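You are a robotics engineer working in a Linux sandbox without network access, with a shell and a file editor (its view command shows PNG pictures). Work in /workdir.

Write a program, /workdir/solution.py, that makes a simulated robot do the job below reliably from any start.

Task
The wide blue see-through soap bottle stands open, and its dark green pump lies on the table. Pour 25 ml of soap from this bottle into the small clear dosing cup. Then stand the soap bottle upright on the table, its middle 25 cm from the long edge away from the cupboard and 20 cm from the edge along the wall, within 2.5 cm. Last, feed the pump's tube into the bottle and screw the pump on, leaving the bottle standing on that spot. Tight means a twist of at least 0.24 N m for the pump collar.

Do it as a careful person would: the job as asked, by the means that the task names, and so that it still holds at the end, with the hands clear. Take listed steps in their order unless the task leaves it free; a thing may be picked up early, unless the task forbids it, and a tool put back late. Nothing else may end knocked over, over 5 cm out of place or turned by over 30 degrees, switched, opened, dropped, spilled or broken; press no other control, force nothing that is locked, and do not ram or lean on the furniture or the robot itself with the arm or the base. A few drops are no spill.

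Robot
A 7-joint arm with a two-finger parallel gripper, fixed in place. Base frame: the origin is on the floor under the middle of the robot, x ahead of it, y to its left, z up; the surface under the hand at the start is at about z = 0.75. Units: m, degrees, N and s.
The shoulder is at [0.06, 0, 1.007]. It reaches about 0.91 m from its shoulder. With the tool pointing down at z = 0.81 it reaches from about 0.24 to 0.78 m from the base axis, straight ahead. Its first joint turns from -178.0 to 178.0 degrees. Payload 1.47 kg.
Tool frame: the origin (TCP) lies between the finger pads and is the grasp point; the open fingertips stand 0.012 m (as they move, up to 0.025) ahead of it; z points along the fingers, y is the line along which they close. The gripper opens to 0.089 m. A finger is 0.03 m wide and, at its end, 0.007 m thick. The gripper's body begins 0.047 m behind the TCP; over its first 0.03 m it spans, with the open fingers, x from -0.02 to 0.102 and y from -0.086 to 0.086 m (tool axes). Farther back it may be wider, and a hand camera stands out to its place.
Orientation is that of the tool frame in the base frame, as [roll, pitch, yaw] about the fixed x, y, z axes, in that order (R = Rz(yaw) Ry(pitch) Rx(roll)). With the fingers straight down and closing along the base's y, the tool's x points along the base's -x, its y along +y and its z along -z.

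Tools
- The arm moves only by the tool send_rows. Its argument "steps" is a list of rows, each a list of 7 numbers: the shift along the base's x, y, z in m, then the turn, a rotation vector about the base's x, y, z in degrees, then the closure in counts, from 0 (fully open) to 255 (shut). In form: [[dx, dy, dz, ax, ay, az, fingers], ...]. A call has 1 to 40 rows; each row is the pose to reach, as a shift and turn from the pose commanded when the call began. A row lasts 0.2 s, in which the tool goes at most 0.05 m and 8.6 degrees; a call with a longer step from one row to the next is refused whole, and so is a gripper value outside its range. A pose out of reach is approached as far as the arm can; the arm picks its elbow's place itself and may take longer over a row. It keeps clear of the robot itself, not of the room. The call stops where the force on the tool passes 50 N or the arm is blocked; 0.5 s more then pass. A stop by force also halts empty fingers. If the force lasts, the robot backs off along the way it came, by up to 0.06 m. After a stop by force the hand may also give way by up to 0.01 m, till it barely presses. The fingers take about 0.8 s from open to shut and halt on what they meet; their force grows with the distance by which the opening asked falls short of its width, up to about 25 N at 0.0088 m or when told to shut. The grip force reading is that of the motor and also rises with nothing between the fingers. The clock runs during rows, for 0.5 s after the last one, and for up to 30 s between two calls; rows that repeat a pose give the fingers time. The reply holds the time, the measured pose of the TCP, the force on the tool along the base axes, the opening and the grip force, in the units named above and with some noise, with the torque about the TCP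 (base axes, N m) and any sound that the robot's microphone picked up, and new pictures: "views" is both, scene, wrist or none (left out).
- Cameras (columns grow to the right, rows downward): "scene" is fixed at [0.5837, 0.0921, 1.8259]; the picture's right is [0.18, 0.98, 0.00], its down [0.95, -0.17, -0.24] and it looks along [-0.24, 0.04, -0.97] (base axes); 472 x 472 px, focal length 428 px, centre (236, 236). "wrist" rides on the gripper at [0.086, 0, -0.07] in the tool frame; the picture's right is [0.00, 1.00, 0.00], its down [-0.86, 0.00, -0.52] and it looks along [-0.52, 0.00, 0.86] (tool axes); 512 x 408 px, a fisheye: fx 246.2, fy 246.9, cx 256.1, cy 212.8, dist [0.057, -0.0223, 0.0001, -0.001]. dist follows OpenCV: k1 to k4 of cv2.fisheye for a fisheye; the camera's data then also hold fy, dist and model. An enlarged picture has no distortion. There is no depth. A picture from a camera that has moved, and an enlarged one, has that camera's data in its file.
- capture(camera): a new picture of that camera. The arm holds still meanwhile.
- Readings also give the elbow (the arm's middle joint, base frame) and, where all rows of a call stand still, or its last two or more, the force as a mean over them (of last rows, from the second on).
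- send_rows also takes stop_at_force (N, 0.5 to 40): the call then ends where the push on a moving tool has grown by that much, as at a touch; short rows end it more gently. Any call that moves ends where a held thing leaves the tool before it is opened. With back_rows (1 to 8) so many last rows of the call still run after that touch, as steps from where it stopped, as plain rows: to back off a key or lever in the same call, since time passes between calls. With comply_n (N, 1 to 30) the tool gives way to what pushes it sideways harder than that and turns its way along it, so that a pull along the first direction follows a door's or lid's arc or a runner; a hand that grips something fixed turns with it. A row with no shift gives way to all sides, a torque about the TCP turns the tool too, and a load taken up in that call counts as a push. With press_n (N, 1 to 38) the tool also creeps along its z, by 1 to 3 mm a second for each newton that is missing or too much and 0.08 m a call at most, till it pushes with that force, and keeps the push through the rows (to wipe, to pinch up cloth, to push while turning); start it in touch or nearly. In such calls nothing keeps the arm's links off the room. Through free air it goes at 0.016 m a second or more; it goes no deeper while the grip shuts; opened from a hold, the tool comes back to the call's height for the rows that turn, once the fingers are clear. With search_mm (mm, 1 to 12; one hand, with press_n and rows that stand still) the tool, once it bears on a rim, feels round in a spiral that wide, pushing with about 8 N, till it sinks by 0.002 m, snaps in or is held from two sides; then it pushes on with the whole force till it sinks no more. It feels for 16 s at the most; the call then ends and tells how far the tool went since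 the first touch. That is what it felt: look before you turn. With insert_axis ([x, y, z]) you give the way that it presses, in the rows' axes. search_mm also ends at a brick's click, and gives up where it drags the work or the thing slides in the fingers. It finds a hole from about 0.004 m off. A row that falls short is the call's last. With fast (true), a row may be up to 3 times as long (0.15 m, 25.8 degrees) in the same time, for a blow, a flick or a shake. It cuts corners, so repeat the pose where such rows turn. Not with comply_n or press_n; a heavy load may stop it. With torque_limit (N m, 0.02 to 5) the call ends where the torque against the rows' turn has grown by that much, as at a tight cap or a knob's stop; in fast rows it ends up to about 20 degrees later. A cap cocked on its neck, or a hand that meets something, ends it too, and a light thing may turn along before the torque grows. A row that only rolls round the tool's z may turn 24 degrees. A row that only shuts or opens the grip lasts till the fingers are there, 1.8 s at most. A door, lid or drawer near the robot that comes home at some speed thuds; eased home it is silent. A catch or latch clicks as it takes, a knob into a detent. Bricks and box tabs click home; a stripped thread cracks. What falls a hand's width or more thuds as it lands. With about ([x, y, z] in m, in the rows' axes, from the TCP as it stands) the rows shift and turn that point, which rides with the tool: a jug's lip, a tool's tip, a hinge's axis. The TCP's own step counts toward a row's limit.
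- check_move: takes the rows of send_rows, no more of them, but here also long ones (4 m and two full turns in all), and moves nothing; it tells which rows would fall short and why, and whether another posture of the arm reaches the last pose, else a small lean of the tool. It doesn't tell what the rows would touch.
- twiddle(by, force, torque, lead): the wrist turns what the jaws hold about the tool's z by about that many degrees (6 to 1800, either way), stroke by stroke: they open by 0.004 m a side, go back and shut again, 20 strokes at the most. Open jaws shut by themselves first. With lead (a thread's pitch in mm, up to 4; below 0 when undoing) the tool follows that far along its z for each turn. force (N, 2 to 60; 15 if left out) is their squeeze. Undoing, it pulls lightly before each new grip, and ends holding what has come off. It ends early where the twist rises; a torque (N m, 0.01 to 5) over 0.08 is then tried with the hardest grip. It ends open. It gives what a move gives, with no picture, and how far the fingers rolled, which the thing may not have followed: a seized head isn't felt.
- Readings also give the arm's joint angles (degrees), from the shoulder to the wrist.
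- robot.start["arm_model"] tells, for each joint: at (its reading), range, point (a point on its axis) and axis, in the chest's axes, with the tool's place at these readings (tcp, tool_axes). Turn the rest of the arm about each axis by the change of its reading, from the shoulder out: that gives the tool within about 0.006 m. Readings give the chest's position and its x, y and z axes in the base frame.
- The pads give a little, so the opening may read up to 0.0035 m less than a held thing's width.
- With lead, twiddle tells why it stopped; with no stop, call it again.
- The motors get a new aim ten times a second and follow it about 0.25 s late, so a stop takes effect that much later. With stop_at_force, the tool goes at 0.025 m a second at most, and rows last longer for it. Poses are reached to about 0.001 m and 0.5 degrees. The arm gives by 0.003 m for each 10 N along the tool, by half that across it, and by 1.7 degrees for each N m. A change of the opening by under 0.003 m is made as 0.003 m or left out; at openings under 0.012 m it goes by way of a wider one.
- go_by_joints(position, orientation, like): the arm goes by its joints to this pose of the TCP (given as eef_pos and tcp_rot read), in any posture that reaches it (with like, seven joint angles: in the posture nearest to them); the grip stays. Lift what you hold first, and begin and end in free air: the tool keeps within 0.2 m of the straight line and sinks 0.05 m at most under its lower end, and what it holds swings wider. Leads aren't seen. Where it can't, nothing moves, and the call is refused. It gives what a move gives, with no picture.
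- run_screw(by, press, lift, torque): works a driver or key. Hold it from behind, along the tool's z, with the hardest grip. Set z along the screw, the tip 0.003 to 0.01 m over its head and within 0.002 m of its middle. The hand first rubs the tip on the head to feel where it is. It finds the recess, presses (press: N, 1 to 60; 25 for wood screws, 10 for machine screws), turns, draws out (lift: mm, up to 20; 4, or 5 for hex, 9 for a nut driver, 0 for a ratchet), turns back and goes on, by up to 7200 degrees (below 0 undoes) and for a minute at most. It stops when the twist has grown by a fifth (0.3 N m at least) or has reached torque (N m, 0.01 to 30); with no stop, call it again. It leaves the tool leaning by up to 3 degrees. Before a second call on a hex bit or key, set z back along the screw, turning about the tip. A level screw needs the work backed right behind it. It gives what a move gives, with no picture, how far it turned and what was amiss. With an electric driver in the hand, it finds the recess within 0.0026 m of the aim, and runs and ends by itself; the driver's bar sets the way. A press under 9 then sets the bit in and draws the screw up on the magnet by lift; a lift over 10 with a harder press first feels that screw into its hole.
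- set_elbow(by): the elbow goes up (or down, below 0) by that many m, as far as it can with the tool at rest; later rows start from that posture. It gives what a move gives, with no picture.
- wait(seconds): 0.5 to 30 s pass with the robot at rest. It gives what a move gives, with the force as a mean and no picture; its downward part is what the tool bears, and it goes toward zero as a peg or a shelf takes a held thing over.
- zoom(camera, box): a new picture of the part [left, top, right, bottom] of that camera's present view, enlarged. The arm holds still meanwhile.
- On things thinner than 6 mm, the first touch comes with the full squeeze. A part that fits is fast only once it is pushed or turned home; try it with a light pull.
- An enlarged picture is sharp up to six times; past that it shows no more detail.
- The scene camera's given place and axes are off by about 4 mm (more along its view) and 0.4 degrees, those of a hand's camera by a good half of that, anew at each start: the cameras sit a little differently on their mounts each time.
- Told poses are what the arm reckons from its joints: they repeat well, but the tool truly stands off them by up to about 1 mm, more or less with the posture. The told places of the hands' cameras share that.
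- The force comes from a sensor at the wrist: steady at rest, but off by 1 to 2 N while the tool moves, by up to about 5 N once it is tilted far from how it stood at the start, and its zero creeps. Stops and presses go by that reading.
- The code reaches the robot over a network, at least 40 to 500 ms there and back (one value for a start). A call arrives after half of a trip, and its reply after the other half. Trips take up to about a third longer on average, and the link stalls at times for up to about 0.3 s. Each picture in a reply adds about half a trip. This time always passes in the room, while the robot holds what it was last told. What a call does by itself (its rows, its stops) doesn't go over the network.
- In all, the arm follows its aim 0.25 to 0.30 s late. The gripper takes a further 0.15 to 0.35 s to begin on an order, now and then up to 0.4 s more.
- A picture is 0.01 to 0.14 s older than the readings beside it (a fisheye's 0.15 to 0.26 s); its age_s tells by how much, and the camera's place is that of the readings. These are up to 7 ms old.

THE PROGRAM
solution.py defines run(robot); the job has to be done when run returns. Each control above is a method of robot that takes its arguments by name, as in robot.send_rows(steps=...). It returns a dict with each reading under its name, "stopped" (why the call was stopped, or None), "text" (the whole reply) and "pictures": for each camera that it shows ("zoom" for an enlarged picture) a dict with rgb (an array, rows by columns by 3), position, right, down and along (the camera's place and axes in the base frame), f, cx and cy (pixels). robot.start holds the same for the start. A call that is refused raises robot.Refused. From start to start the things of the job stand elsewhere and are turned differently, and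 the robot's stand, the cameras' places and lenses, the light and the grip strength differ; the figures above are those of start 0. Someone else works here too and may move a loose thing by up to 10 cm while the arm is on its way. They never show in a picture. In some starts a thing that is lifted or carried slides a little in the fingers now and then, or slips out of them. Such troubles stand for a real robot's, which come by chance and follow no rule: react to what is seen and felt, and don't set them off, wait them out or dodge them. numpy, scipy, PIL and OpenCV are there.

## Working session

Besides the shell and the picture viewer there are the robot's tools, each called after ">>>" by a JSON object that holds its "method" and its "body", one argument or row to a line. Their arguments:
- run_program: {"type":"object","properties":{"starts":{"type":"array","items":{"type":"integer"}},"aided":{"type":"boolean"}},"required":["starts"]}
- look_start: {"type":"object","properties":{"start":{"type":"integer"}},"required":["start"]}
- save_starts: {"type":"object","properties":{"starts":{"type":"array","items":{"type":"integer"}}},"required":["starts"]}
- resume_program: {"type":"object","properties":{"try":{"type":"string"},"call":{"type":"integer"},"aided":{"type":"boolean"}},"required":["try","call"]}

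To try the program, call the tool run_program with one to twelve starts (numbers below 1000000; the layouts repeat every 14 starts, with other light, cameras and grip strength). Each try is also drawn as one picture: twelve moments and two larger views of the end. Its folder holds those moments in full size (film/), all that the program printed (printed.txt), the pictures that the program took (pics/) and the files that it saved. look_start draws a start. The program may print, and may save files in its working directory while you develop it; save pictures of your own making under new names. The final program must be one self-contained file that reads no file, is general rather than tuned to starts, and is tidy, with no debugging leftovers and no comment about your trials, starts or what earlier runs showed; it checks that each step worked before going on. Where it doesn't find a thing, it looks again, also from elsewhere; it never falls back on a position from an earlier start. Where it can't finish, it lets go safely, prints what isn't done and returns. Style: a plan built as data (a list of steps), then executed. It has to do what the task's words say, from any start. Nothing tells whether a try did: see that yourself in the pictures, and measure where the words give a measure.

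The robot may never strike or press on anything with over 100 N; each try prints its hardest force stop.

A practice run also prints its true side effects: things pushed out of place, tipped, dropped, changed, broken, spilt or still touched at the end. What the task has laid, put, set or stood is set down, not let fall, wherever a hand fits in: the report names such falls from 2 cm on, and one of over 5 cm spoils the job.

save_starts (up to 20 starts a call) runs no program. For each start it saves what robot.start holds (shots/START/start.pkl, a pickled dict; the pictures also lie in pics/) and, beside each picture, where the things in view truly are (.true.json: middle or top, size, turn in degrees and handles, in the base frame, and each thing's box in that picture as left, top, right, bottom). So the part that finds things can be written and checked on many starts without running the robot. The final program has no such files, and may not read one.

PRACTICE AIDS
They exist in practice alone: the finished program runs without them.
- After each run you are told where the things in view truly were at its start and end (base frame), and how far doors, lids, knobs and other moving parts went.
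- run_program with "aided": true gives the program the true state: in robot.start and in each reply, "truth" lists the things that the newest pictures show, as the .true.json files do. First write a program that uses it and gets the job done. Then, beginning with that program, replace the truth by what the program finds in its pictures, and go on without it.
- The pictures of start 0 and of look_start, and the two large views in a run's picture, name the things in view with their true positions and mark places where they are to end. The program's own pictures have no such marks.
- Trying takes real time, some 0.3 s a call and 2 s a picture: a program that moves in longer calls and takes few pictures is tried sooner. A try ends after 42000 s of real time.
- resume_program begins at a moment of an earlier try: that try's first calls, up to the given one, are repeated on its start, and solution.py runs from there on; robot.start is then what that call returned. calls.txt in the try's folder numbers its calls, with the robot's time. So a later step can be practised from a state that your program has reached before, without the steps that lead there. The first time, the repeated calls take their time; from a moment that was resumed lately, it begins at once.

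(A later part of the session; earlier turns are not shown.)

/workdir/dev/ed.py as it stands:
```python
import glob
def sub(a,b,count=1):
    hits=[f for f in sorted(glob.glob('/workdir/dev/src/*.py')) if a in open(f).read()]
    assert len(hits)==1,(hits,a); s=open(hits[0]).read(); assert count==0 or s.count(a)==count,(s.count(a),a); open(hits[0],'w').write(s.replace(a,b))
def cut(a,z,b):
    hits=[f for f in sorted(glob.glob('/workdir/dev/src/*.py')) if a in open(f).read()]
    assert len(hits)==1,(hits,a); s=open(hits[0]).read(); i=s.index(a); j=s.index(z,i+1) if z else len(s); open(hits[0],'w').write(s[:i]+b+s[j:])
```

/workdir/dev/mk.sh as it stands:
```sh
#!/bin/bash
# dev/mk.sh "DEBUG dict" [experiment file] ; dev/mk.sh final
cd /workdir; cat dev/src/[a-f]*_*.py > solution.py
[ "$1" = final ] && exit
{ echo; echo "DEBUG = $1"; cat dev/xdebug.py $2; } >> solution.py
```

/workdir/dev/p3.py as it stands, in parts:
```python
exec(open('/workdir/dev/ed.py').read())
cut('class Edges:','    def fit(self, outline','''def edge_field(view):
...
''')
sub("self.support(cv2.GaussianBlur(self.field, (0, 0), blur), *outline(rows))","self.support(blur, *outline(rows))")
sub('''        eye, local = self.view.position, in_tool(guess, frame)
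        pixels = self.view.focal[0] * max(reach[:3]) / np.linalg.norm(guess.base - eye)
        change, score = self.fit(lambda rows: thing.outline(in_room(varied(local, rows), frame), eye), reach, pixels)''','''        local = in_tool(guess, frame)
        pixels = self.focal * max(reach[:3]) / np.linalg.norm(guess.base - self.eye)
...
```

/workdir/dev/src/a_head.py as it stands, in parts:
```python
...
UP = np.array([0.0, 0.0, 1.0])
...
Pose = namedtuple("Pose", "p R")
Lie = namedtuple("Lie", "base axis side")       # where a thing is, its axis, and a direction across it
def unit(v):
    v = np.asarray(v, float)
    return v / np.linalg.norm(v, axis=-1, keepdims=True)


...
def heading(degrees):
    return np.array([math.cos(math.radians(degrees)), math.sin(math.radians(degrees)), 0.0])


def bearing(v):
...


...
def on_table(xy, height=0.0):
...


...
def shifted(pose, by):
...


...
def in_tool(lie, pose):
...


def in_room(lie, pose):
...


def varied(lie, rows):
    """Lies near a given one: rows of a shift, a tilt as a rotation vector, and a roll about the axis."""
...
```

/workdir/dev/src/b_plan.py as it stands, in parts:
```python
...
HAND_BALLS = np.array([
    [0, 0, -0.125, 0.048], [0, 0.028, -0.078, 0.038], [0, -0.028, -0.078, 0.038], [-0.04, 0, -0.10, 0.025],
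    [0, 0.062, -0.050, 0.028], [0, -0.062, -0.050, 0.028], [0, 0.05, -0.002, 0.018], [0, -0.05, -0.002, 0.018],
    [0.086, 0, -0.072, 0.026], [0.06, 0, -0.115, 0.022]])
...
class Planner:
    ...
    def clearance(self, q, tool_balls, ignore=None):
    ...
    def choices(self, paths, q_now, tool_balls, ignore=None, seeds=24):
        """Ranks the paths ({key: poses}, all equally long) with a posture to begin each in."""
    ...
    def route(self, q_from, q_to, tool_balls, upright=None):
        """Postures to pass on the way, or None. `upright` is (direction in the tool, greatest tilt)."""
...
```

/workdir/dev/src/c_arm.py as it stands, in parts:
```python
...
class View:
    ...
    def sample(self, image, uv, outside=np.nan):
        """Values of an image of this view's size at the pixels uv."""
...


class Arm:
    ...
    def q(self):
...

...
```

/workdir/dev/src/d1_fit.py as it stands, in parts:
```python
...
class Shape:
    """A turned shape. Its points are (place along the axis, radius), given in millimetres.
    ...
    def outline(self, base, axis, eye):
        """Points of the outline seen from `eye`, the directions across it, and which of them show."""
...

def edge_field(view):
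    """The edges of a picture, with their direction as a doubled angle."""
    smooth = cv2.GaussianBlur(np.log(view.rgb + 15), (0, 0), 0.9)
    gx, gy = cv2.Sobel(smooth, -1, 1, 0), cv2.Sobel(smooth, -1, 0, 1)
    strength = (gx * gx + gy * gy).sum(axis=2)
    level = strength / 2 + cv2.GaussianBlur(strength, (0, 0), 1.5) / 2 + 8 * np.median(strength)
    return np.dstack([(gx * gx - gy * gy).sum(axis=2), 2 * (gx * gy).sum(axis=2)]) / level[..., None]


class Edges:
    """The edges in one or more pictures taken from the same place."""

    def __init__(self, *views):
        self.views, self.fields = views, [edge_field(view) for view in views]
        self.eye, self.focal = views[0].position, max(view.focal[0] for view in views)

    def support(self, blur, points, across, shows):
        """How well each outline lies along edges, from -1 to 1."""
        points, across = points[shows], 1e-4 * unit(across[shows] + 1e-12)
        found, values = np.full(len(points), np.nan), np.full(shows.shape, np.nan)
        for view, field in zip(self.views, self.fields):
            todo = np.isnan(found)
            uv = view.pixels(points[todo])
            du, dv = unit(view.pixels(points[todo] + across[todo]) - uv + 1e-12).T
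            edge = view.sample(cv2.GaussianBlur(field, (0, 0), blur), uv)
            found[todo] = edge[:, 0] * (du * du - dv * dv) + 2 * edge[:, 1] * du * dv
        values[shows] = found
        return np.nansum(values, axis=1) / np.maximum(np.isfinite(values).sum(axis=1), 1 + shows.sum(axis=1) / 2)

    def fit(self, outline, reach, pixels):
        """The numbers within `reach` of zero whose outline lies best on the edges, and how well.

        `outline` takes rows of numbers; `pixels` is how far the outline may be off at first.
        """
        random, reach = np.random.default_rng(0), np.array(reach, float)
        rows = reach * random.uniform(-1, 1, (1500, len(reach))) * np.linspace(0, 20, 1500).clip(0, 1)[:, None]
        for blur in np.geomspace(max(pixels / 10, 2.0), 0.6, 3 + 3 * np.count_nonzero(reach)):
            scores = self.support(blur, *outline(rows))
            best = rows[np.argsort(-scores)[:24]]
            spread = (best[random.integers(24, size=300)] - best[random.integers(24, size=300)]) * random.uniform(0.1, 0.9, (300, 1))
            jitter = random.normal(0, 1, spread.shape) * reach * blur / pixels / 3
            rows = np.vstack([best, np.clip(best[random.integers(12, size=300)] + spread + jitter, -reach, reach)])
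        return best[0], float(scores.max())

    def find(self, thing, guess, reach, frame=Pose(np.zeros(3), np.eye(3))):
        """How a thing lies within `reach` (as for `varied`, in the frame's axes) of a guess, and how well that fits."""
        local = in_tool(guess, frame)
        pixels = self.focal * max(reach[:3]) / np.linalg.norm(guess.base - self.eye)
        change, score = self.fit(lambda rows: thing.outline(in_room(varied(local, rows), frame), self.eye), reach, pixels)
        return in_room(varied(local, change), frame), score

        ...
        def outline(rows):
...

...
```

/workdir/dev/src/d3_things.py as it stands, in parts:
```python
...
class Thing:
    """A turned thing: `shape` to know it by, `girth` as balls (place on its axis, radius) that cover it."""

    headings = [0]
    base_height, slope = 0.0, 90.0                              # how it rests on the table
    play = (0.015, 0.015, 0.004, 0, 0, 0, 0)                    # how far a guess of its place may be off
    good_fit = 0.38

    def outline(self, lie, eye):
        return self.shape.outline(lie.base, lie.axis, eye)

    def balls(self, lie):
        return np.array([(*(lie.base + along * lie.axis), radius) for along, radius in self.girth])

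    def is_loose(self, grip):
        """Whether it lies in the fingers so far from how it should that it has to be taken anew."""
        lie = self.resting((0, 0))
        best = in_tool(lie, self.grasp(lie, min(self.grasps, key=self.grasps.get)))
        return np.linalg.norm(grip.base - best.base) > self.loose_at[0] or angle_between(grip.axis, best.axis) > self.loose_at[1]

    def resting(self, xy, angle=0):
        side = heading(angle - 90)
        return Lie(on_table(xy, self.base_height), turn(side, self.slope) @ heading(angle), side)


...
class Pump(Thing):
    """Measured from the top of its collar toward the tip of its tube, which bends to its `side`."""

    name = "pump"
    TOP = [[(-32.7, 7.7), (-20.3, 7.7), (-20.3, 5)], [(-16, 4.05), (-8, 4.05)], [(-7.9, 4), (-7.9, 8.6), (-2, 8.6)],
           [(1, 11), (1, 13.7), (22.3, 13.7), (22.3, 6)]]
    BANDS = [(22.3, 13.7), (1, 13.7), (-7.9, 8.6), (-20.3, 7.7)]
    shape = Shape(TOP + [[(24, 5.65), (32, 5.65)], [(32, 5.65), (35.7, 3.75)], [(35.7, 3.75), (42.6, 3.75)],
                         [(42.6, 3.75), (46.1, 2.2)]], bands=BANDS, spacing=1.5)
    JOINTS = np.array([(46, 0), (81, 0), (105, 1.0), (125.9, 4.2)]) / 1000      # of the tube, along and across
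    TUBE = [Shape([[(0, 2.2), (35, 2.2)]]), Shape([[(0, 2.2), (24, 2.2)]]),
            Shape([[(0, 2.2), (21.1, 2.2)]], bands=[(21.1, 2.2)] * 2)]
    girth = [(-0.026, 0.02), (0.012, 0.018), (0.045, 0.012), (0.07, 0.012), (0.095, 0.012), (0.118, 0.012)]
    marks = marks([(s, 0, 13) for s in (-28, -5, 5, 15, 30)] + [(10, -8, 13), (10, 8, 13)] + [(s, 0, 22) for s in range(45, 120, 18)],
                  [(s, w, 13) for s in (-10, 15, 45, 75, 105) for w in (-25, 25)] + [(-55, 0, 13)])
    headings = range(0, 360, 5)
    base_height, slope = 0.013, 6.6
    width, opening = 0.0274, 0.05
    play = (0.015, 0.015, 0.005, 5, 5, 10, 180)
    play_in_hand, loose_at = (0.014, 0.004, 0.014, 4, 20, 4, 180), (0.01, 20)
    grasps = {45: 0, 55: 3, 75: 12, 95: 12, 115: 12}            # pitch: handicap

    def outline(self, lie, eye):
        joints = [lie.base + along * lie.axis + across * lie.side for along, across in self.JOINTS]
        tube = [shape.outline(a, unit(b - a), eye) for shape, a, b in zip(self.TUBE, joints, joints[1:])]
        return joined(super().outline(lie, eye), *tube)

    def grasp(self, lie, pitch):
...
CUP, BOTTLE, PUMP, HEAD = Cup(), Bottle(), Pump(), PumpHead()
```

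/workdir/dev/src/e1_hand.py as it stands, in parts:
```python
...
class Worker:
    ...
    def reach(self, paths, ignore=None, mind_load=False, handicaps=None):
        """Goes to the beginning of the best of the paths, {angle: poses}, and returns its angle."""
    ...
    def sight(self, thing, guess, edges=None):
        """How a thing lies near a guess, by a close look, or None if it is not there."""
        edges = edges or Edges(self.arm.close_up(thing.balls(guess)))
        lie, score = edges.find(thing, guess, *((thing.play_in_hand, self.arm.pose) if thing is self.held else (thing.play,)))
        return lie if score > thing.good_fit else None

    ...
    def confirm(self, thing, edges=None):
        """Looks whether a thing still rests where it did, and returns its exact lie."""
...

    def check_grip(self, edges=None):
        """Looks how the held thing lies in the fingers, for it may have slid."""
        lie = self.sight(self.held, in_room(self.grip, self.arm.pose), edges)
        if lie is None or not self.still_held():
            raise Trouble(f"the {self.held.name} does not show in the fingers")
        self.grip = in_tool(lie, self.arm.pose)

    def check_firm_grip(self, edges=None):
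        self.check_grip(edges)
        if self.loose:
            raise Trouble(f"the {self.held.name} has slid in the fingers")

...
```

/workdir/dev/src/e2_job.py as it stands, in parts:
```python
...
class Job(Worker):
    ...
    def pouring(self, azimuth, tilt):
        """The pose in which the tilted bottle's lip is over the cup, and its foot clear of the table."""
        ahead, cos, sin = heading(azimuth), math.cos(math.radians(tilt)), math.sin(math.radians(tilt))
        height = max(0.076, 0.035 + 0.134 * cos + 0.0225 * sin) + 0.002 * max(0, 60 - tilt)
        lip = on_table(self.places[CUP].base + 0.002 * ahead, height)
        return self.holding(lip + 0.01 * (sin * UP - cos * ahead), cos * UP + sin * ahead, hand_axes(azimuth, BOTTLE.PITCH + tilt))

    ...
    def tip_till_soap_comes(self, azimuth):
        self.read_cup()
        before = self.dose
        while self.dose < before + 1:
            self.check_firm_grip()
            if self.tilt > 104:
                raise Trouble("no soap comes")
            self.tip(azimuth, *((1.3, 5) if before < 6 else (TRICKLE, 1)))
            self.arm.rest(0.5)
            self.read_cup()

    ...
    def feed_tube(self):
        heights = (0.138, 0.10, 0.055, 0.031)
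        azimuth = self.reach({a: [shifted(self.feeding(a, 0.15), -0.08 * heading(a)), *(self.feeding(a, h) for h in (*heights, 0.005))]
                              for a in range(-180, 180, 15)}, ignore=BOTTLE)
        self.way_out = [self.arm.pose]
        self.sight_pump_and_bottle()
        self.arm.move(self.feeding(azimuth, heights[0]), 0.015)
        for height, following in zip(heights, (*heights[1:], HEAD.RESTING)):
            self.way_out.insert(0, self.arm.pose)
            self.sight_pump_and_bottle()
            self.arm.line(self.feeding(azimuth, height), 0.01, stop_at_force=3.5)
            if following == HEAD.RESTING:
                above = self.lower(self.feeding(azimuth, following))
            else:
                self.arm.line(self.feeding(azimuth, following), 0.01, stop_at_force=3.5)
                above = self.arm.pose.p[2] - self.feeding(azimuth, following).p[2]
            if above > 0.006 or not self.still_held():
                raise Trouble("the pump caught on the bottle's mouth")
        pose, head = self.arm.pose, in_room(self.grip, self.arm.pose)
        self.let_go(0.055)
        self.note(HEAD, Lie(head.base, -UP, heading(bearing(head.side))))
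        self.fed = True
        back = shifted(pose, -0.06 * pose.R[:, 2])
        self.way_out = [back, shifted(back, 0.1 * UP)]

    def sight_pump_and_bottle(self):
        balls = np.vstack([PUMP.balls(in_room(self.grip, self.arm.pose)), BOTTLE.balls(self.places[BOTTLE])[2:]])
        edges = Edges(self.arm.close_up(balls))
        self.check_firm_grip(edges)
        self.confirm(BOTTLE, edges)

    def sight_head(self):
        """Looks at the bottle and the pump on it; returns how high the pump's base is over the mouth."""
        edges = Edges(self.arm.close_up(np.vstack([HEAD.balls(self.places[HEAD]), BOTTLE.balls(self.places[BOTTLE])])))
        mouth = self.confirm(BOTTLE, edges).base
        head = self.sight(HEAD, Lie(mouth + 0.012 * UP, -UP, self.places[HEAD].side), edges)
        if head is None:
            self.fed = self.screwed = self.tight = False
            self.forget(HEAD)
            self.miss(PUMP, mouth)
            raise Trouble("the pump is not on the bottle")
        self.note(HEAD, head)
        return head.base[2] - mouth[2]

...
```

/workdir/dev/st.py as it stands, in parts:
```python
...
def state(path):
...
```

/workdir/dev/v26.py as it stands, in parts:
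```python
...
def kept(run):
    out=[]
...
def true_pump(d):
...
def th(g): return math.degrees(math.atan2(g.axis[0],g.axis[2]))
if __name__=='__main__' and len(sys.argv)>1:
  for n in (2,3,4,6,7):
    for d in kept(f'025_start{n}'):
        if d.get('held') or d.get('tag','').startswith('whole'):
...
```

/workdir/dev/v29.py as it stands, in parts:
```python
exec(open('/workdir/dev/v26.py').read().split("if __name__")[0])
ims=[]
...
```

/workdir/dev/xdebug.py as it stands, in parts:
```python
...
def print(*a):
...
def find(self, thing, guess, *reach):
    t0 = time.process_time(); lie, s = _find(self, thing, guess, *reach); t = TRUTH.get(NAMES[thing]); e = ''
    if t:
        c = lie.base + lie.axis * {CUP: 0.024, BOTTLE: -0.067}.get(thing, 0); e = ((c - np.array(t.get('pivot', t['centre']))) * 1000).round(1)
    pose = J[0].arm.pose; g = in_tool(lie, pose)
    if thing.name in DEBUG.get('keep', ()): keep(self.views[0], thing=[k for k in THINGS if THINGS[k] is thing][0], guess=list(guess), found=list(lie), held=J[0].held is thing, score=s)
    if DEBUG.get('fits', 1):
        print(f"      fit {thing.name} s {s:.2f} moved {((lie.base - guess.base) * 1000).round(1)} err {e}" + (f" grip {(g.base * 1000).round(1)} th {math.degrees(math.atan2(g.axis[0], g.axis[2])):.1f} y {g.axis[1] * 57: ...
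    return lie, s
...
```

View /workdir/dev/t.png

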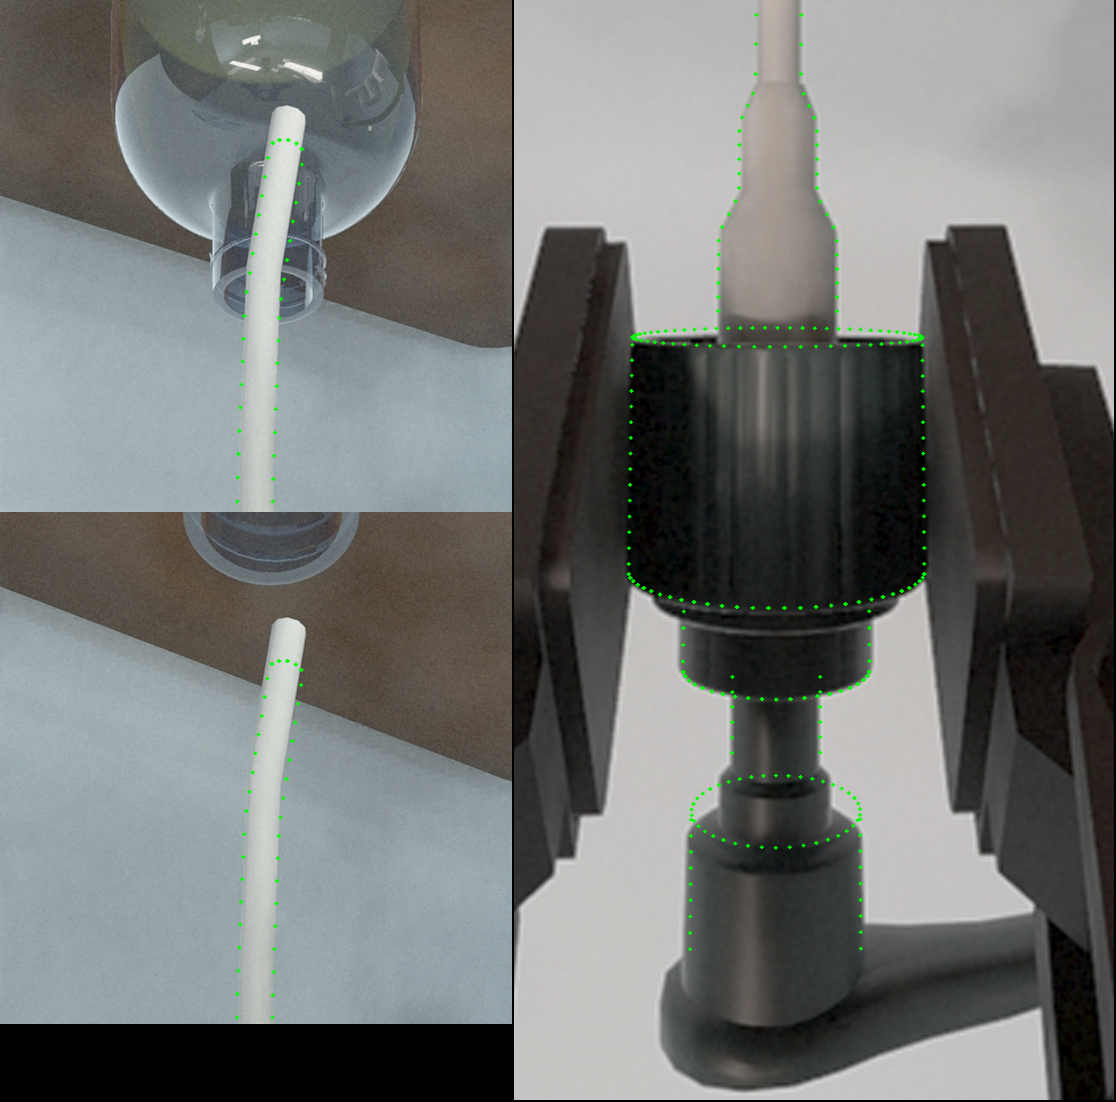

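```bash
cd /workdir && cat > dev/v30.py <<'E'
exec(open('/workdir/dev/v26.py').read().split("if __name__")[0])
P0=dict(hr=7.7,h0=-32.7,h1=-21.0,sl=5.0,s0=-19.3,s1=-16.8,st=4.05,pr=8.6,p0=-7.9,cr=13.7,c0=1.0,c1=22.3,r1=5.65,a1=32,a2=35.7,r2=3.75,a3=42.6,a4=46.1,tr=2.2,tip=125.9,bend=4.2,j=105,jb=1.0)
def build(p):
    g=lambda k:p[k]
    TOP=[[(g('h0'),g('hr')),(g('h1')-1,g('hr'))],[(g('s0'),g('sl')),(g('s1'),g('sl'))],[(-15,g('st')),(-9,g('st'))],[(g('p0'),4),(g('p0'),g('pr')),(-2,g('pr'))],[(g('c0'),11),(g('c0'),g('cr')),(g('c1'),g('cr')),(g('c1'),6)]]
    B=[(g('c1'),g('cr')),(g('c0'),g('cr')),(g('p0'),g('pr')),(g('h1'),g('hr')),(g('h0'),g('hr'))]
    PUMP.shape=Shape(TOP+[[(24,g('r1')),(g('a1'),g('r1'))],[(g('a1'),g('r1')),(g('a2'),g('r2'))],[(g('a2'),g('r2')),(g('a3'),g('r2'))],[(g('a3'),g('r2')),(g('a4'),2.2)]],bands=B,spacing=1.5)
    PUMP.JOINTS=np.array([(46,0),(81,0),(g('j'),g('jb')),(g('tip'),g('bend'))])/1000
    L=math.hypot(g('tip')-g('j'),g('bend')-g('jb')); r=g('tr')
    PUMP.TUBE=[Shape([[(0,r),(35,r)]]),Shape([[(0,r),(24,r)]]),Shape([[(0,r),(L,r)]],bands=[(L,r)]*6)]
S=[]
for n in (2,3,4,6,7):
    K={d.get('tag'):d for d in kept(f'025_start{n}')}
    T=[in_tool(true_pump(K['near'+k]),K['near'+k]['pose']) for k in '01']
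    for k in '01':
        P=K['near'+k]['pose']; t=in_room(Lie(np.mean([x.base for x in T],0),unit(np.mean([x.axis for x in T],0)),T[0].side),P)
        t=t._replace(base=t.base+0.0023*t.axis, side=unit(np.cross(t.axis,np.cross(P.R[:,1],t.axis))))
        E=Edges(K['far'+k]['view'],K['near'+k]['view']); h=unit((t.base-E.eye)*[1,1,0]); F=Pose(t.base,np.c_[h,np.cross(UP,h),UP])
        S.append([E,t,F,t])
p=dict(P0)
def score(p):
    build(p); return np.mean([E.support(0.8,*PUMP.outline(l,E.eye))[0] for E,t,F,l in S])
for rnd in range(2):
    build(p)
    for s in S: s[3],_=s[0].find(PUMP,s[1],(0,0.003,0.002,2,0.5,0,0),s[2])
    print('z shift',np.mean([s[3].base[2]-s[1].base[2] for s in S])*1000, score(p))
    for k in p:
        c=p[k]+np.arange(-5,6)*(0.08 if k in('hr','sl','st','pr','cr','r1','r2','tr','jb') else 0.25 if k!='j' else 1)
        p[k]=round(float(c[np.argmax([score({**p,k:x}) for x in c])]),2)
    print(p,score(p),flush=True)
E
time python3 dev/v30.py
```

```text
z shift -0.6523836692036156 0.5995712194868739
{'hr': 7.7, 'h0': -32.7, 'h1': -21.5, 'sl': 4.76, 's0': -18.55, 's1': -16.8, 'st': 3.89, 'pr': 8.2, 'p0': -7.4, 'cr': 13.54, 'c0': 1.0, 'c1': 21.55, 'r1': 5.49, 'a1': 31.75, 'a2': 34.95, 'r2': 3.59, 'a3': 42.6, 'a4': 46.1, 'tr': 2.12, 'tip': 125.9, 'bend': 4.2, 'j': 106.0, 'jb': 1.08} 0.7630857052224045
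z shift -0.6418431741069597 0.8005534504566997
{'hr': 7.54, 'h0': -32.95, 'h1': -21.5, 'sl': 4.76, 's0': -18.55, 's1': -16.8, 'st': 3.73, 'pr': 8.28, 'p0': -7.4, 'cr': 13.46, 'c0': 1.0, 'c1': 21.55, 'r1': 5.49, 'a1': 31.75, 'a2': 35.7, 'r2': 3.59, 'a3': 42.6, 'a4': 46.1, 'tr': 2.12, 'tip': 125.9, 'bend': 4.2, 'j': 106.0, 'jb': 1.08} 0.806880604475195
real	0m38.091s
user	0m54.293s
sys	0m1.073s
```

```bash
cd /workdir && cat > dev/p4.py <<'E'
exec(open('/workdir/dev/ed.py').read())
cut('    TOP = [[(-32.7','    girth = [(-0.026','''    TOP = [[(-32.9, 7.6), (-22.5, 7.6)], [(-18.5, 4.75), (-16.8, 4.75)], [(-15, 3.8), (-9, 3.8)],
           [(-7.4, 4), (-7.4, 8.25), (-2, 8.25)], [(1, 11), (1, 13.5), (21.6, 13.5), (21.6, 6)]]
    BANDS = [(21.6, 13.5), (1, 13.5), (-7.4, 8.25), (-21.5, 7.6), (-32.9, 7.6)]
    shape = Shape(TOP + [[(24, 5.5), (31.8, 5.5)], [(31.8, 5.5), (35.4, 3.6)], [(35.4, 3.6), (42.6, 3.6)],
                         [(42.6, 3.6), (46.1, 2.2)]], bands=BANDS, spacing=1.5)
    JOINTS = np.array([(46, 0), (81, 0), (106, 1.1), (125.9, 4.2)]) / 1000      # of the tube, along and across
    TUBE = [Shape([[(0, 2.12), (35, 2.12)]]), Shape([[(0, 2.12), (25, 2.12)]]),
            Shape([[(0, 2.12), (20.1, 2.12)]], bands=[(20.1, 2.12)] * 5)]
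''')
E
python3 dev/p4.py
cat > dev/v28.py <<'E'
exec(open('/workdir/dev/v26.py').read().split("if __name__")[0])
def tip(l): return l.base+0.1259*l.axis+0.0042*l.side
rng=np.random.default_rng(0)
for n in (2,3,4,6,7):
    K={d.get('tag'):d for d in kept(f'025_start{n}')}
    for k in '01':
        d=K['near'+k]; t=true_pump(d); P=d['pose']; t=t._replace(base=t.base+0.003*t.axis, side=unit(np.cross(t.axis,np.cross(P.R[:,1],t.axis))))
        g=in_room(varied(in_tool(t,P),rng.uniform(-1,1,7)*[0.008,0.002,0.008,2,12,2,0]),P)
        s=f'{n} {k}'
        for name,views,stages in (('1',['far','near'],1),('2',['far','near'],2),('w2',['whole'],2)):
            t0=time.time(); E=Edges(*[K[v+k]['view'] for v in views])
            l,sc=E.find(PUMP,g,(0.014,0.004,0.014,4,20,4,0),P)
            if stages>1: l,sc=E.find(PUMP,l,(0.005,0.0005,0.005,0.3,10,0.3,0),P)
            h=unit(P.R[:,2]*[1,1,0]); F=np.array([h,np.cross(UP,h),UP])
            s+=f' | {name} {sc:.2f} {(F@(l.base-t.base)*1000).round(1)} tip {(F@(tip(l)-tip(t))*1000).round(1)[0]}'
        print(s)
E
python3 dev/v28.py
```

```text
2 0 | 1 0.87 [ 0.6 -0.3 -0. ] tip 0.7 | 2 0.87 [ 0.7 -0.3 -0. ] tip 0.7 | w2 0.82 [ 0.8 -0.4 -0.1] tip 1.2
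2 1 | 1 0.87 [ 0.4 -0.4 -0.7] tip 0.4 | 2 0.87 [ 0.5 -0.4 -0.7] tip 0.4 | w2 0.82 [ 0.4 -0.6 -0.8] tip 0.5
3 0 | 1 0.89 [-0.6  0.6  0.2] tip -0.5 | 2 0.89 [-0.5  0.7  0.2] tip -0.5 | w2 0.83 [-0.3  0.6  0.1] tip -0.4
3 1 | 1 0.85 [-0.1  0.6 -0. ] tip -0.2 | 2 0.85 [-0.1  0.6 -0. ] tip -0.2 | w2 0.80 [0.1 0.7 0. ] tip -0.0
4 0 | 1 0.65 [-1.   0.9 -0.1] tip -4.3 | 2 0.80 [0.5 0.8 0.6] tip 1.0 | w2 0.79 [0.5 0.9 0.5] tip 0.8
4 1 | 1 0.78 [-0.1  0.9  0.2] tip -0.2 | 2 0.78 [-0.1  0.9  0.2] tip -0.2 | w2 0.76 [-0.1  1.   0.1] tip -0.3
6 0 | 1 0.69 [-1.7 -0.2 -1. ] tip -7.1 | 2 0.88 [-0.2 -0.2 -0.4] tip -0.8 | w2 0.81 [-0.1 -0.1 -0.4] tip -1.0
6 1 | 1 0.58 [-2.7 -0.3 -0.9] tip -11.4 | 2 0.86 [-0.3 -0.2  0.1] tip -0.7 | w2 0.81 [-0.  -0.2  0.1] tip -0.9
7 0 | 1 0.66 [-2.   1.6 -0.4] tip -7.3 | 2 0.89 [-0.   1.6  0.4] tip 0.4 | w2 0.83 [0.  1.7 0.4] tip 0.5
7 1 | 1 0.24 [20.9 -2.2 -0.8] tip -42.7 | 2 0.29 [27.  -2.3  0.6] tip -54.2 | w2 0.78 [0.2 2.  0.5] tip 0.6
```

```bash
cd /workdir && cat > dev/p5.py <<'E'
exec(open('/workdir/dev/ed.py').read())
cut('def edge_field(view):','    def fit(self, outline','''class Edges:
    """The edges of a picture, with their direction as a doubled angle."""

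    def __init__(self, view):
        self.view = view
        smooth = cv2.GaussianBlur(np.log(view.rgb + 15), (0, 0), 0.9)
        gx, gy = cv2.Sobel(smooth, -1, 1, 0), cv2.Sobel(smooth, -1, 0, 1)
        strength = (gx * gx + gy * gy).sum(axis=2)
        level = strength / 2 + cv2.GaussianBlur(strength, (0, 0), 1.5) / 2 + 8 * np.median(strength)
        self.field = np.dstack([(gx * gx - gy * gy).sum(axis=2), 2 * (gx * gy).sum(axis=2)]) / level[..., None]

    def support(self, field, points, across, shows):
        """How well each outline lies along edges, from -1 to 1."""
        points, values = points[shows], np.full(shows.shape, np.nan)
        uv = self.view.pixels(points)
        du, dv = unit(self.view.pixels(points + 1e-4 * unit(across[shows] + 1e-12)) - uv + 1e-12).T
        edge = self.view.sample(field, uv)
        values[shows] = edge[:, 0] * (du * du - dv * dv) + 2 * edge[:, 1] * du * dv
        return np.nansum(values, axis=1) / np.maximum(np.isfinite(values).sum(axis=1), 1 + shows.sum(axis=1) / 2)

''')
sub("self.support(blur, *outline(rows))","self.support(cv2.GaussianBlur(self.field, (0, 0), blur), *outline(rows))")
sub('''        local = in_tool(guess, frame)
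        pixels = self.focal * max(reach[:3]) / np.linalg.norm(guess.base - self.eye)
        change, score = self.fit(lambda rows: thing.outline(in_room(varied(local, rows), frame), self.eye), reach, pixels)''','''        eye, local = self.view.position, in_tool(guess, frame)
        pixels = self.view.focal[0] * max(reach[:3]) / np.linalg.norm(guess.base - eye)
        change, score = self.fit(lambda rows: thing.outline(in_room(varied(local, rows), frame), eye), reach, pixels)''')
E
python3 dev/p5.py; sed -i 's/keep(self.views\[0\], thing/keep(self.view, thing/' dev/xdebug.py
cat > dev/v28.py <<'E'
exec(open('/workdir/dev/v26.py').read().split("if __name__")[0])
def tip(l): return l.base+0.1259*l.axis+0.0042*l.side
rng=np.random.default_rng(0)
A=(0.014,0.004,0.014,4,20,4,0); B=(0.005,0.0005,0.005,0.3,10,0.3,0); C=(0.014,0.0005,0.014,0.3,20,0.3,0); D=(0.002,0.002,0.002,1,1,1,0)
res=defaultdict(list)
for n in (2,3,4,6,7):
    K={d.get('tag'):d for d in kept(f'025_start{n}')}
    for k in '01':
        d=K['whole'+k]; t=true_pump(d); P=d['pose']; t=t._replace(base=t.base+0.003*t.axis, side=unit(np.cross(t.axis,np.cross(P.R[:,1],t.axis))))
        E=Edges(d['view'])
        for rep in range(3):
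          g=in_room(varied(in_tool(t,P),rng.uniform(-1,1,7)*[0.009,0.002,0.009,2,15,2,0]),P)
          for name,stages in (('AB',[A,B]),('ACD',[A,C,D])):
            l=g
            for r in stages: l,sc=E.find(PUMP,l,r,P)
            res[name].append((round(sc,2),round(float(np.linalg.norm(tip(l)-tip(t))*1000),1)))
for k,v in res.items(): print(k,v)
E
time python3 dev/v28.py
```

```text
AB [(0.82, 1.2), (0.82, 1.2), (0.82, 1.2), (0.82, 1.0), (0.83, 1.0), (0.82, 1.0), (0.83, 0.4), (0.83, 0.4), (0.83, 0.5), (0.8, 0.5), (0.8, 0.5), (0.8, 0.5), (0.79, 1.4), (0.79, 1.4), (0.79, 1.3), (0.77, 1.0), (0.76, 1.0), (0.76, 1.0), (0.81, 1.5), (0.81, 1.6), (0.81, 1.5), (0.81, 1.1), (0.81, 1.1), (0.81, 1.1), (0.83, 1.1), (0.83, 1.1), (0.83, 1.0), (0.78, 1.6), (0.78, 1.5), (0.78, 1.6)]
ACD [(0.82, 1.2), (0.82, 1.2), (0.82, 1.2), (0.82, 1.0), (0.82, 1.1), (0.82, 1.0), (0.83, 0.4), (0.83, 0.4), (0.83, 0.5), (0.8, 0.5), (0.8, 0.5), (0.8, 0.6), (0.79, 1.4), (0.79, 1.4), (0.79, 1.4), (0.77, 1.0), (0.76, 1.0), (0.76, 1.0), (0.81, 1.5), (0.81, 1.5), (0.81, 1.4), (0.81, 1.0), (0.81, 1.0), (0.81, 1.1), (0.83, 1.1), (0.83, 1.1), (0.83, 1.1), (0.78, 1.6), (0.78, 1.5), (0.78, 1.5)]
real	2m38.267s
user	4m29.926s
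sys	0m4.597s
```

```bash
cd /workdir && cat > dev/p6.py <<'E'
exec(open('/workdir/dev/ed.py').read())
sub('''        lie, score = edges.find(thing, guess, *((thing.play_in_hand, self.arm.pose) if thing is self.held else (thing.play,)))
        return lie if score > thing.good_fit else None''','''        if thing is self.held:
            for play in (thing.play_in_hand, thing.FINE_PLAY):
                guess, score = edges.find(thing, guess, play, self.arm.pose)
        else:
            lie, score = edges.find(thing, guess, thing.play)
            guess = thing.settled(lie)
        return guess if score > thing.good_fit else None''')
sub('''    good_fit = 0.38

''','''    FINE_PLAY = (0.005, 0.0005, 0.005, 0.3, 10, 0.3, 0)         # between the fingers, after a first fit
    good_fit = 0.38

    def settled(self, lie):
        return lie

''')
sub("(0.014, 0.004, 0.014, 4, 20, 4, 180), (0.01, 20)","(0.014, 0.004, 0.014, 4, 20, 4, 0), (0.01, 20)")
sub('''    def outline(self, lie, eye):
        joints =''','''    def settled(self, lie):
        level = unit(np.cross(UP, lie.axis))
        return lie._replace(side=math.copysign(1, level @ lie.side) * level)

    def outline(self, lie, eye):
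        joints =''')
cut('''    def sight_pump_and_bottle(self):''','''    def sight_head''','')
sub('''        self.way_out = [self.arm.pose]
        self.sight_pump_and_bottle()
''','''        self.way_out = [self.arm.pose]
        self.check_firm_grip()
        self.confirm(BOTTLE)
''')
sub('''            self.sight_pump_and_bottle()
''','''            self.check_firm_grip()
            self.confirm(BOTTLE)
''')
sub('''    def check_grip(self, edges=None):''','''    def check_grip(self):''')
sub('''self.sight(self.held, in_room(self.grip, self.arm.pose), edges)''','''self.sight(self.held, in_room(self.grip, self.arm.pose))''')
sub('''    def check_firm_grip(self, edges=None):
        self.check_grip(edges)''','''    def check_firm_grip(self):
        self.check_grip()''')
E
python3 dev/p6.py; dev/mk.sh "dict(dry=1, save=['pick up','feed'], stop='screw the pump down')"; python3 -c "import solution"
```

```text
(no output)
```

>>> {"method": "run_program", "body": {
  "starts": [2,9],
  "aided": true
}}

```text
start 2: the program ran to its end; ended at 167 s after 109 calls; force stops 0; side effects: none; picture: runs/026_start2/film.png
truly, at the start (base frame, m): soap pump bottle middle [0.521, 0.189, 0.817], turned -136.0 degrees; dosing cup middle [0.529, 0.003, 0.774], turned 134.0 degrees; table top top [0.75, 0.025, 0.75], turned 0.0 degrees; jar lid middle [0.64, -0.15, 0.779], turned 0.0 degrees; travel jar middle [0.64, -0.15, 0.766], turned 0.0 degrees; soap pump middle [0.706, 0.201, 0.76], slid to -0.0 (shut 0.0, open 0.011); pump swivel middle [0.703, 0.222, 0.763], turned to -0.0 degrees (shut 0.0, open 360.0); pump collar middle [0.704, 0.289, 0.771], turned 0.0 degrees; bottle cap middle [0.65, -0.28, 0.831], turned -85.0 degrees
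truly, at the end (base frame, m): soap pump bottle middle [0.533, 0.456, 0.817], turned 164.0 degrees; dosing cup middle [0.529, 0.003, 0.774], turned 134.0 degrees; table top top [0.75, 0.025, 0.75], turned 0.0 degrees; soap pump middle [0.534, 0.459, 0.917], slid to -0.0 (shut 0.0, open 0.011); pump swivel middle [0.533, 0.456, 0.897], turned to -0.0 degrees (shut 0.0, open 360.0); pump collar middle [0.533, 0.456, 0.829], turned 63.0 degrees; white spray button middle [0.623, 0.496, 0.859], slid to -0.0 (shut 0.0, open 0.005); spray hood middle [0.623, 0.496, 0.856], turned -25.0 degrees; spray top middle [0.623, 0.496, 0.803], turned -25.0 degrees; blue spray button middle [0.685, 0.486, 0.874], slid to -0.0 (shut 0.0, open 0.005); spray top middle [0.685, 0.486, 0.811], turned 20.0 degrees; slim spray bottle middle [0.623, 0.496, 0.795], turned -25.0 degrees; tall spray bottle middle [0.685, 0.486, 0.803], turned 20.0 degrees
truly, parts that move: soap pump slides from 0 (shut) to 11 (open) mm: -0 at the start, -0 to -0 on the way, -0 at the end; pump swivel turns from 0 (shut) to 360 (open) degrees: -0 at the start, -0 to -0 on the way, -0 at the end; white spray button slides from 0 (shut) to 5 (open) mm: -0 at the start, -0 to -0 on the way, -0 at the end; blue spray button slides from 0 (shut) to 5 (open) mm: -0 at the start, -0 to -0 on the way, -0 at the end

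start 9: the program ran to its end; ended at 202 s after 106 calls; force stops 0; side effects: none; picture: runs/026_start9/film.png
truly, at the start (base frame, m): soap pump bottle middle [0.577, 0.412, 0.817], turned 158.0 degrees; dosing cup middle [0.755, 0.079, 0.774], turned -37.0 degrees; table top top [0.7, 0.025, 0.75], turned 0.0 degrees
truly, at the end (base frame, m): soap pump bottle middle [0.484, 0.454, 0.817], turned -172.0 degrees; dosing cup middle [0.755, 0.079, 0.774], turned -37.0 degrees; table top top [0.7, 0.025, 0.75], turned 0.0 degrees; soap pump middle [0.48, 0.454, 0.917], slid to -0.0 (shut 0.0, open 0.011); pump swivel middle [0.484, 0.454, 0.897], turned to -0.0 degrees (shut 0.0, open 360.0); pump collar middle [0.484, 0.454, 0.829], turned -177.0 degrees; white spray button middle [0.78, 0.496, 0.859], slid to -0.0 (shut 0.0, open 0.005); spray hood middle [0.78, 0.496, 0.856], turned -25.0 degrees; spray top middle [0.78, 0.496, 0.803], turned -25.0 degrees; slim spray bottle middle [0.78, 0.496, 0.795], turned -25.0 degrees; blue spray button middle [0.841, 0.486, 0.874], slid to -0.0 (shut 0.0, open 0.005); spray top middle [0.841, 0.486, 0.811], turned 20.0 degrees; tall spray bottle middle [0.841, 0.486, 0.803], turned 20.0 degrees
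truly, parts that move: white spray button slides from 0 (shut) to 5 (open) mm: -0 at the start, -0 to -0 on the way, -0 at the end; blue spray button slides from 0 (shut) to 5 (open) mm: -0 at the start, -0 to -0 on the way, -0 at the end; soap pump slides from 0 (shut) to 11 (open) mm: -0 at the start, -0 to -0 on the way, -0 at the end; pump swivel turns from 0 (shut) to 360 (open) degrees: -0 at the start, -0 to -0 on the way, -0 at the end
```

```bash
cd /workdir && sed -n '/== feed/,$p' runs/026_start2/log.txt | cut -c1-170; grep -n saved runs/026_start9/log.txt; cat dev/st.py
```

```text
== feed the tube into the bottle t 126.3
      fit pump s 0.82 moved [-0.5 -0.1 -1. ] err [ 0.4  0.2 -2.2] grip [-12.7   0.3  10.2] th 50.6 y 0.7 [ 0.  1. -0.] 1.0s
      fit pump s 0.82 moved [-0.1  0.  -0. ] err [ 0.3  0.2 -2.2] grip [-12.7   0.3  10.2] th 50.6 y 0.6 [ 0.  1. -0.] 0.9s
      fit soap bottle s 0.41 moved [0.1 0.  0.4] err [ 1.2 -0.2 -0. ] 0.8s
      fit pump s 0.83 moved [ 0.2 -0.3  0.1] err [ 0.8  0.  -2.1] grip [-12.9   0.   10.3] th 50.6 y 0.7 [ 0.1  1.  -0.1] 1.0s
      fit pump s 0.83 moved [-0.1  0.  -0. ] err [ 0.7  0.1 -2.2] grip [-12.8   0.   10.3] th 50.5 y 0.7 [ 0.1  1.  -0.1] 1.0s
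      fit soap bottle s 0.47 moved [ 1.5 -0.  -1.5] err [ 2.7 -0.2 -1.5] 0.8s
      fit pump s 0.77 moved [-0.1 -0.4  0.2] err [ 0.5 -0.2 -2.1] grip [-12.9  -0.4  10.1] th 50.5 y 0.9 [ 0.   1.  -0.1] 0.9s
      fit pump s 0.76 moved [-0.  0.  0.] err [ 0.4 -0.2 -2.1] grip [-12.9  -0.4  10.1] th 50.5 y 0.9 [ 0.   1.  -0.1] 0.9s
      fit soap bottle s 0.39 moved [-0.9 -0.2  0.9] err [ 1.8 -0.4 -0.6] 0.8s
      fit pump s 0.76 moved [-0.   0.3 -0.1] err [-0.  -0.1 -2.8] grip [-12.8  -0.1  10. ] th 50.5 y 0.8 [ 0.   1.  -0.1] 1.0s
      fit pump s 0.76 moved [0.1 0.  0. ] err [ 0.1 -0.1 -2.7] grip [-12.8  -0.   10.1] th 50.6 y 0.8 [ 0.   1.  -0.1] 0.9s
      fit soap bottle s 0.53 moved [-1.   0.2  0.5] err [ 0.9 -0.2 -0.1] 0.7s
      fit pump s 0.69 moved [0.8 0.1 0.2] err [ 0.6  0.3 -2.7] grip [-13.5   0.3  10.6] th 49.4 y 0.4 [ 0.1  1.  -0.1] 0.9s
      fit pump s 0.69 moved [-0.  -0.2 -0. ] err [ 0.6  0.1 -2.7] grip [-13.5   0.1  10.6] th 49.4 y 0.6 [ 0.   1.  -0.1] 0.9s
      fit soap bottle s 0.54 moved [1.  0.  0.4] err [ 1.9 -0.2  0.3] 0.7s
   send_rows{'stop_at_force': 3.5} t 160.8 p [0.5198, 0.4594, 0.8886] rot [-179.1, 49.5, 165.8] F [-0.9, -1.9, 0.2] T [0.16, -0.23, 0.24] w 0.0271 28.0 stopped in row 5: 
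   saved 167.2
19:   saved 90.5
37:   saved 150.2
55:   saved 201.5
exec(open('/workdir/dev/lib.py').read())
DEBUG={}
exec(open('/workdir/dev/xdebug.py').read())
def state(path):
    u=Un(open(path,'rb')); u.robot,u.seen=None,{}; J[0]=u.load(); return J[0]
```

```bash
cd /workdir && cat > dev/v31.py <<'E'
exec(open('/workdir/dev/st.py').read())
job=state('/workdir/runs/026_start9/state_90.5.pkl')
balls=np.vstack([HAND_BALLS,BOTTLE.balls(job.grip)])
pl=job.arm.planner
def trial(tilts,dx=0):
    paths={a:[shifted(job.pouring(a,t),[dx,0,0]) for t in tilts] for a in range(-180,180,15)}
    ch=pl.choices(paths,job.arm.q,balls,CUP)
    best={}
    for c in ch: best.setdefault(c.key,round(c.cost,1))
    print(tilts,dx,len(ch),best); return ch
ch=trial((40,55,70,85,100))
for c in ch[:8]: print(c.key,c.q.round(),pl.route(job.arm.q,c.q,balls,(job.grip.axis,45)) is not None, pl.clearance(c.q[None],balls))
for t in (40,55,70,85,100): trial((t,))
trial((40,55,70,85,100),0.01)
trial((40,55,70,85,95))
E
python3 dev/v31.py
```

```text
(40, 55, 70, 85, 100) 0 4 {90: np.float64(1.8)}
90 [  0.  55.  -7.  46.  22.  82. -97.] True [0.0416]
90 [  1.  55.  -9.  46.  24.  82. -98.] True [0.0416]
90 [   5.   56.  -18.   45.   31.   84. -100.] True [0.0416]
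90 [   6.   56.  -22.   45.   34.   84. -101.] True [0.0416]
(40,) 0 209 {60: np.float64(0.6), 75: np.float64(0.6), 45: np.float64(0.7), 30: np.float64(0.8), 15: np.float64(0.8), 90: np.float64(0.8), 0: np.float64(0.9), -15: np.float64(0.9), -30: np.float64(0.9), -45: np.float64(1.0), -60: np.float64(1.1), -75: np.float64(1.2)}
(55,) 0 230 {30: np.float64(0.7), 15: np.float64(0.7), 60: np.float64(0.8), 45: np.float64(0.8), 75: np.float64(0.8), -15: np.float64(0.8), 90: np.float64(0.9), -30: np.float64(0.9), -45: np.float64(0.9), 105: np.float64(0.9), 0: np.float64(0.9), -60: np.float64(1.0), -75: np.float64(1.2), -90: np.float64(1.3)}
(70,) 0 343 {105: np.float64(1.4), 75: np.float64(1.5), 90: np.float64(1.5), 60: np.float64(1.6), -105: np.float64(1.6), 45: np.float64(1.6), 30: np.float64(1.7), -75: np.float64(1.7), -90: np.float64(1.7), -30: np.float64(1.7), 0: np.float64(1.7), -135: np.float64(1.7), 15: np.float64(1.7), -15: np.float64(1.7), -120: np.float64(1.8), 120: np.float64(1.9), -150: np.float64(1.9), -60: np.float64(2.5), -45: np.float64(2.6), -165: np.float64(3.0), 135: np.float64(3.7), 150: np.float64(4.6), -180: np.float64(5.0), 165: np.float64(5.1)}
(85,) 0 151 {105: np.float64(1.2), -105: np.float64(1.3), -90: np.float64(1.3), 90: np.float64(1.4), -120: np.float64(1.4), -135: np.float64(1.5), -75: np.float64(1.5), -150: np.float64(1.5), -165: np.float64(1.8), 120: np.float64(2.2), -180: np.float64(3.9), 135: np.float64(4.1)}
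(100,) 0 170 {-135: np.float64(0.8), -120: np.float64(0.8), -150: np.float64(0.8), -105: np.float64(0.9), -90: np.float64(1.0), 105: np.float64(1.1), -165: np.float64(1.1), 90: np.float64(1.8), 120: np.float64(2.0), -180: np.float64(3.1), 135: np.float64(4.0), 165: np.float64(4.7), 150: np.float64(4.9)}
(40, 55, 70, 85, 100) 0.01 0 {}
(40, 55, 70, 85, 95) 0 24 {90: np.float64(1.6), -75: np.float64(2.1)}
```

```bash
cd /workdir && cat > dev/p7.py <<'E'
exec(open('/workdir/dev/ed.py').read())
sub('''        lip = on_table(self.places[CUP].base + 0.002 * ahead, height)
''','''        cup = self.places[CUP].base
        easier = 0.008 * max(0, 70 - tilt) * (0.5 * heading(bearing(cup)) - cup)     # toward the middle of the arm's reach
        lip = on_table(cup + 0.002 * ahead + easier, height)
''')
E
python3 dev/p7.py; cat > dev/v31.py <<'E'
exec(open('/workdir/dev/st.py').read())
job=state('/workdir/runs/026_start9/state_90.5.pkl')
balls=np.vstack([HAND_BALLS,BOTTLE.balls(job.grip)])
pl=job.arm.planner; c0=job.places[CUP]
def trial(tilts,dx=0):
    job.places[CUP]=c0._replace(base=c0.base+[dx,0,0])
    paths={a:[job.pouring(a,t) for t in tilts] for a in range(-180,180,15)}
    ch=pl.choices(paths,job.arm.q,balls,CUP)
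    best={}
    for c in ch: best.setdefault(c.key,round(float(c.cost),1))
    print(tilts,dx,len(ch),best); return ch
for dx in (0,0.015,0.03,0.05): trial((40,55,70,85,100),dx)
for dx in (0.03,0.05,0.07): trial((80,88,97),dx)
E
python3 dev/v31.py
```

```text
(40, 55, 70, 85, 100) 0 62 {105: 1.4, 90: 1.6, -90: 2.0, -105: 2.2, 120: 2.4}
(40, 55, 70, 85, 100) 0.015 45 {-90: 2.0, 105: 2.0, -105: 2.3, 120: 4.0}
(40, 55, 70, 85, 100) 0.03 0 {}
(40, 55, 70, 85, 100) 0.05 0 {}
(80, 88, 97) 0.03 53 {-105: 2.1, -120: 2.5, -135: 3.1, -150: 3.6, -165: 5.0}
(80, 88, 97) 0.05 27 {-120: 4.1, -135: 4.7}
(80, 88, 97) 0.07 0 {}
```

```bash
cd /workdir && tail -2 runs/026_start2/calls.txt; tail -2 runs/026_start9/calls.txt; dev/mk.sh "dict(dry=1, resume='026_start2', save=['screw'], stop='tighten the collar', keep=['soap bottle', \"pump's head\"])"; python3 -c "import solution"
```

```text
108 166.1 s send_rows
109 167.2 s wait
105 200.1 s send_rows
106 201.5 s wait
```

>>> {"method": "resume_program", "body": {
  "try": "026_start2",
  "call": 109,
  "aided": true
}}

```text
start 2: the program ran to its end; ended at 292 s after 104 calls; force stops 0; side effects: none; picture: runs/027_start2/film.png
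truly, at the start (base frame, m): soap pump bottle middle [0.521, 0.189, 0.817], turned -136.0 degrees; dosing cup middle [0.529, 0.003, 0.774], turned 134.0 degrees; table top top [0.75, 0.025, 0.75], turned 0.0 degrees; jar lid middle [0.64, -0.15, 0.779], turned 0.0 degrees; travel jar middle [0.64, -0.15, 0.766], turned 0.0 degrees; soap pump middle [0.706, 0.201, 0.76], slid to -0.0 (shut 0.0, open 0.011); pump swivel middle [0.703, 0.222, 0.763], turned to -0.0 degrees (shut 0.0, open 360.0); pump collar middle [0.704, 0.289, 0.771], turned 0.0 degrees; bottle cap middle [0.65, -0.28, 0.831], turned -85.0 degrees
truly, at the end (base frame, m): soap pump bottle middle [0.533, 0.456, 0.817], turned 164.0 degrees; dosing cup middle [0.529, 0.003, 0.774], turned 134.0 degrees; table top top [0.75, 0.025, 0.75], turned 0.0 degrees; soap pump middle [0.534, 0.459, 0.917], slid to -0.0 (shut 0.0, open 0.011); pump swivel middle [0.533, 0.456, 0.897], turned to -0.0 degrees (shut 0.0, open 360.0); pump collar middle [0.533, 0.456, 0.829], turned 63.0 degrees; white spray button middle [0.623, 0.496, 0.859], slid to -0.0 (shut 0.0, open 0.005); spray hood middle [0.623, 0.496, 0.856], turned -25.0 degrees; blue spray button middle [0.685, 0.486, 0.874], slid to -0.0 (shut 0.0, open 0.005); spray top middle [0.623, 0.496, 0.803], turned -25.0 degrees; spray top middle [0.685, 0.486, 0.811], turned 20.0 degrees; slim spray bottle middle [0.623, 0.496, 0.795], turned -25.0 degrees; tall spray bottle middle [0.685, 0.486, 0.803], turned 20.0 degrees
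truly, parts that move: soap pump slides from 0 (shut) to 11 (open) mm: -0 at the start, -0 to -0 on the way, -0 at the end; pump swivel turns from 0 (shut) to 360 (open) degrees: -0 at the start, -0 to -0 on the way, -0 at the end; white spray button slides from 0 (shut) to 5 (open) mm: -0 at the start, -0 to -0 on the way, -0 at the end; blue spray button slides from 0 (shut) to 5 (open) mm: -0 at the start, -0 to -0 on the way, -0 at the end
screw the pump down: the soap bottle is not where it was
screw the pump down: the soap bottle is not where it was
screw the pump down: the soap bottle is not where it was
find the soap bottle: the soap bottle is nowhere to be seen
screw the pump down: the arm finds no free way there
screw the pump down: the arm finds no free way there
screw the pump down: the arm finds no free way there
screw the pump down: the arm finds no free way there
screw the pump down: the arm finds no free way there
screw the pump down: the arm finds no free way there
screw the pump down: the arm finds no free way there
Not done: screw the pump down; tighten the collar; check the work and take the hand away
```

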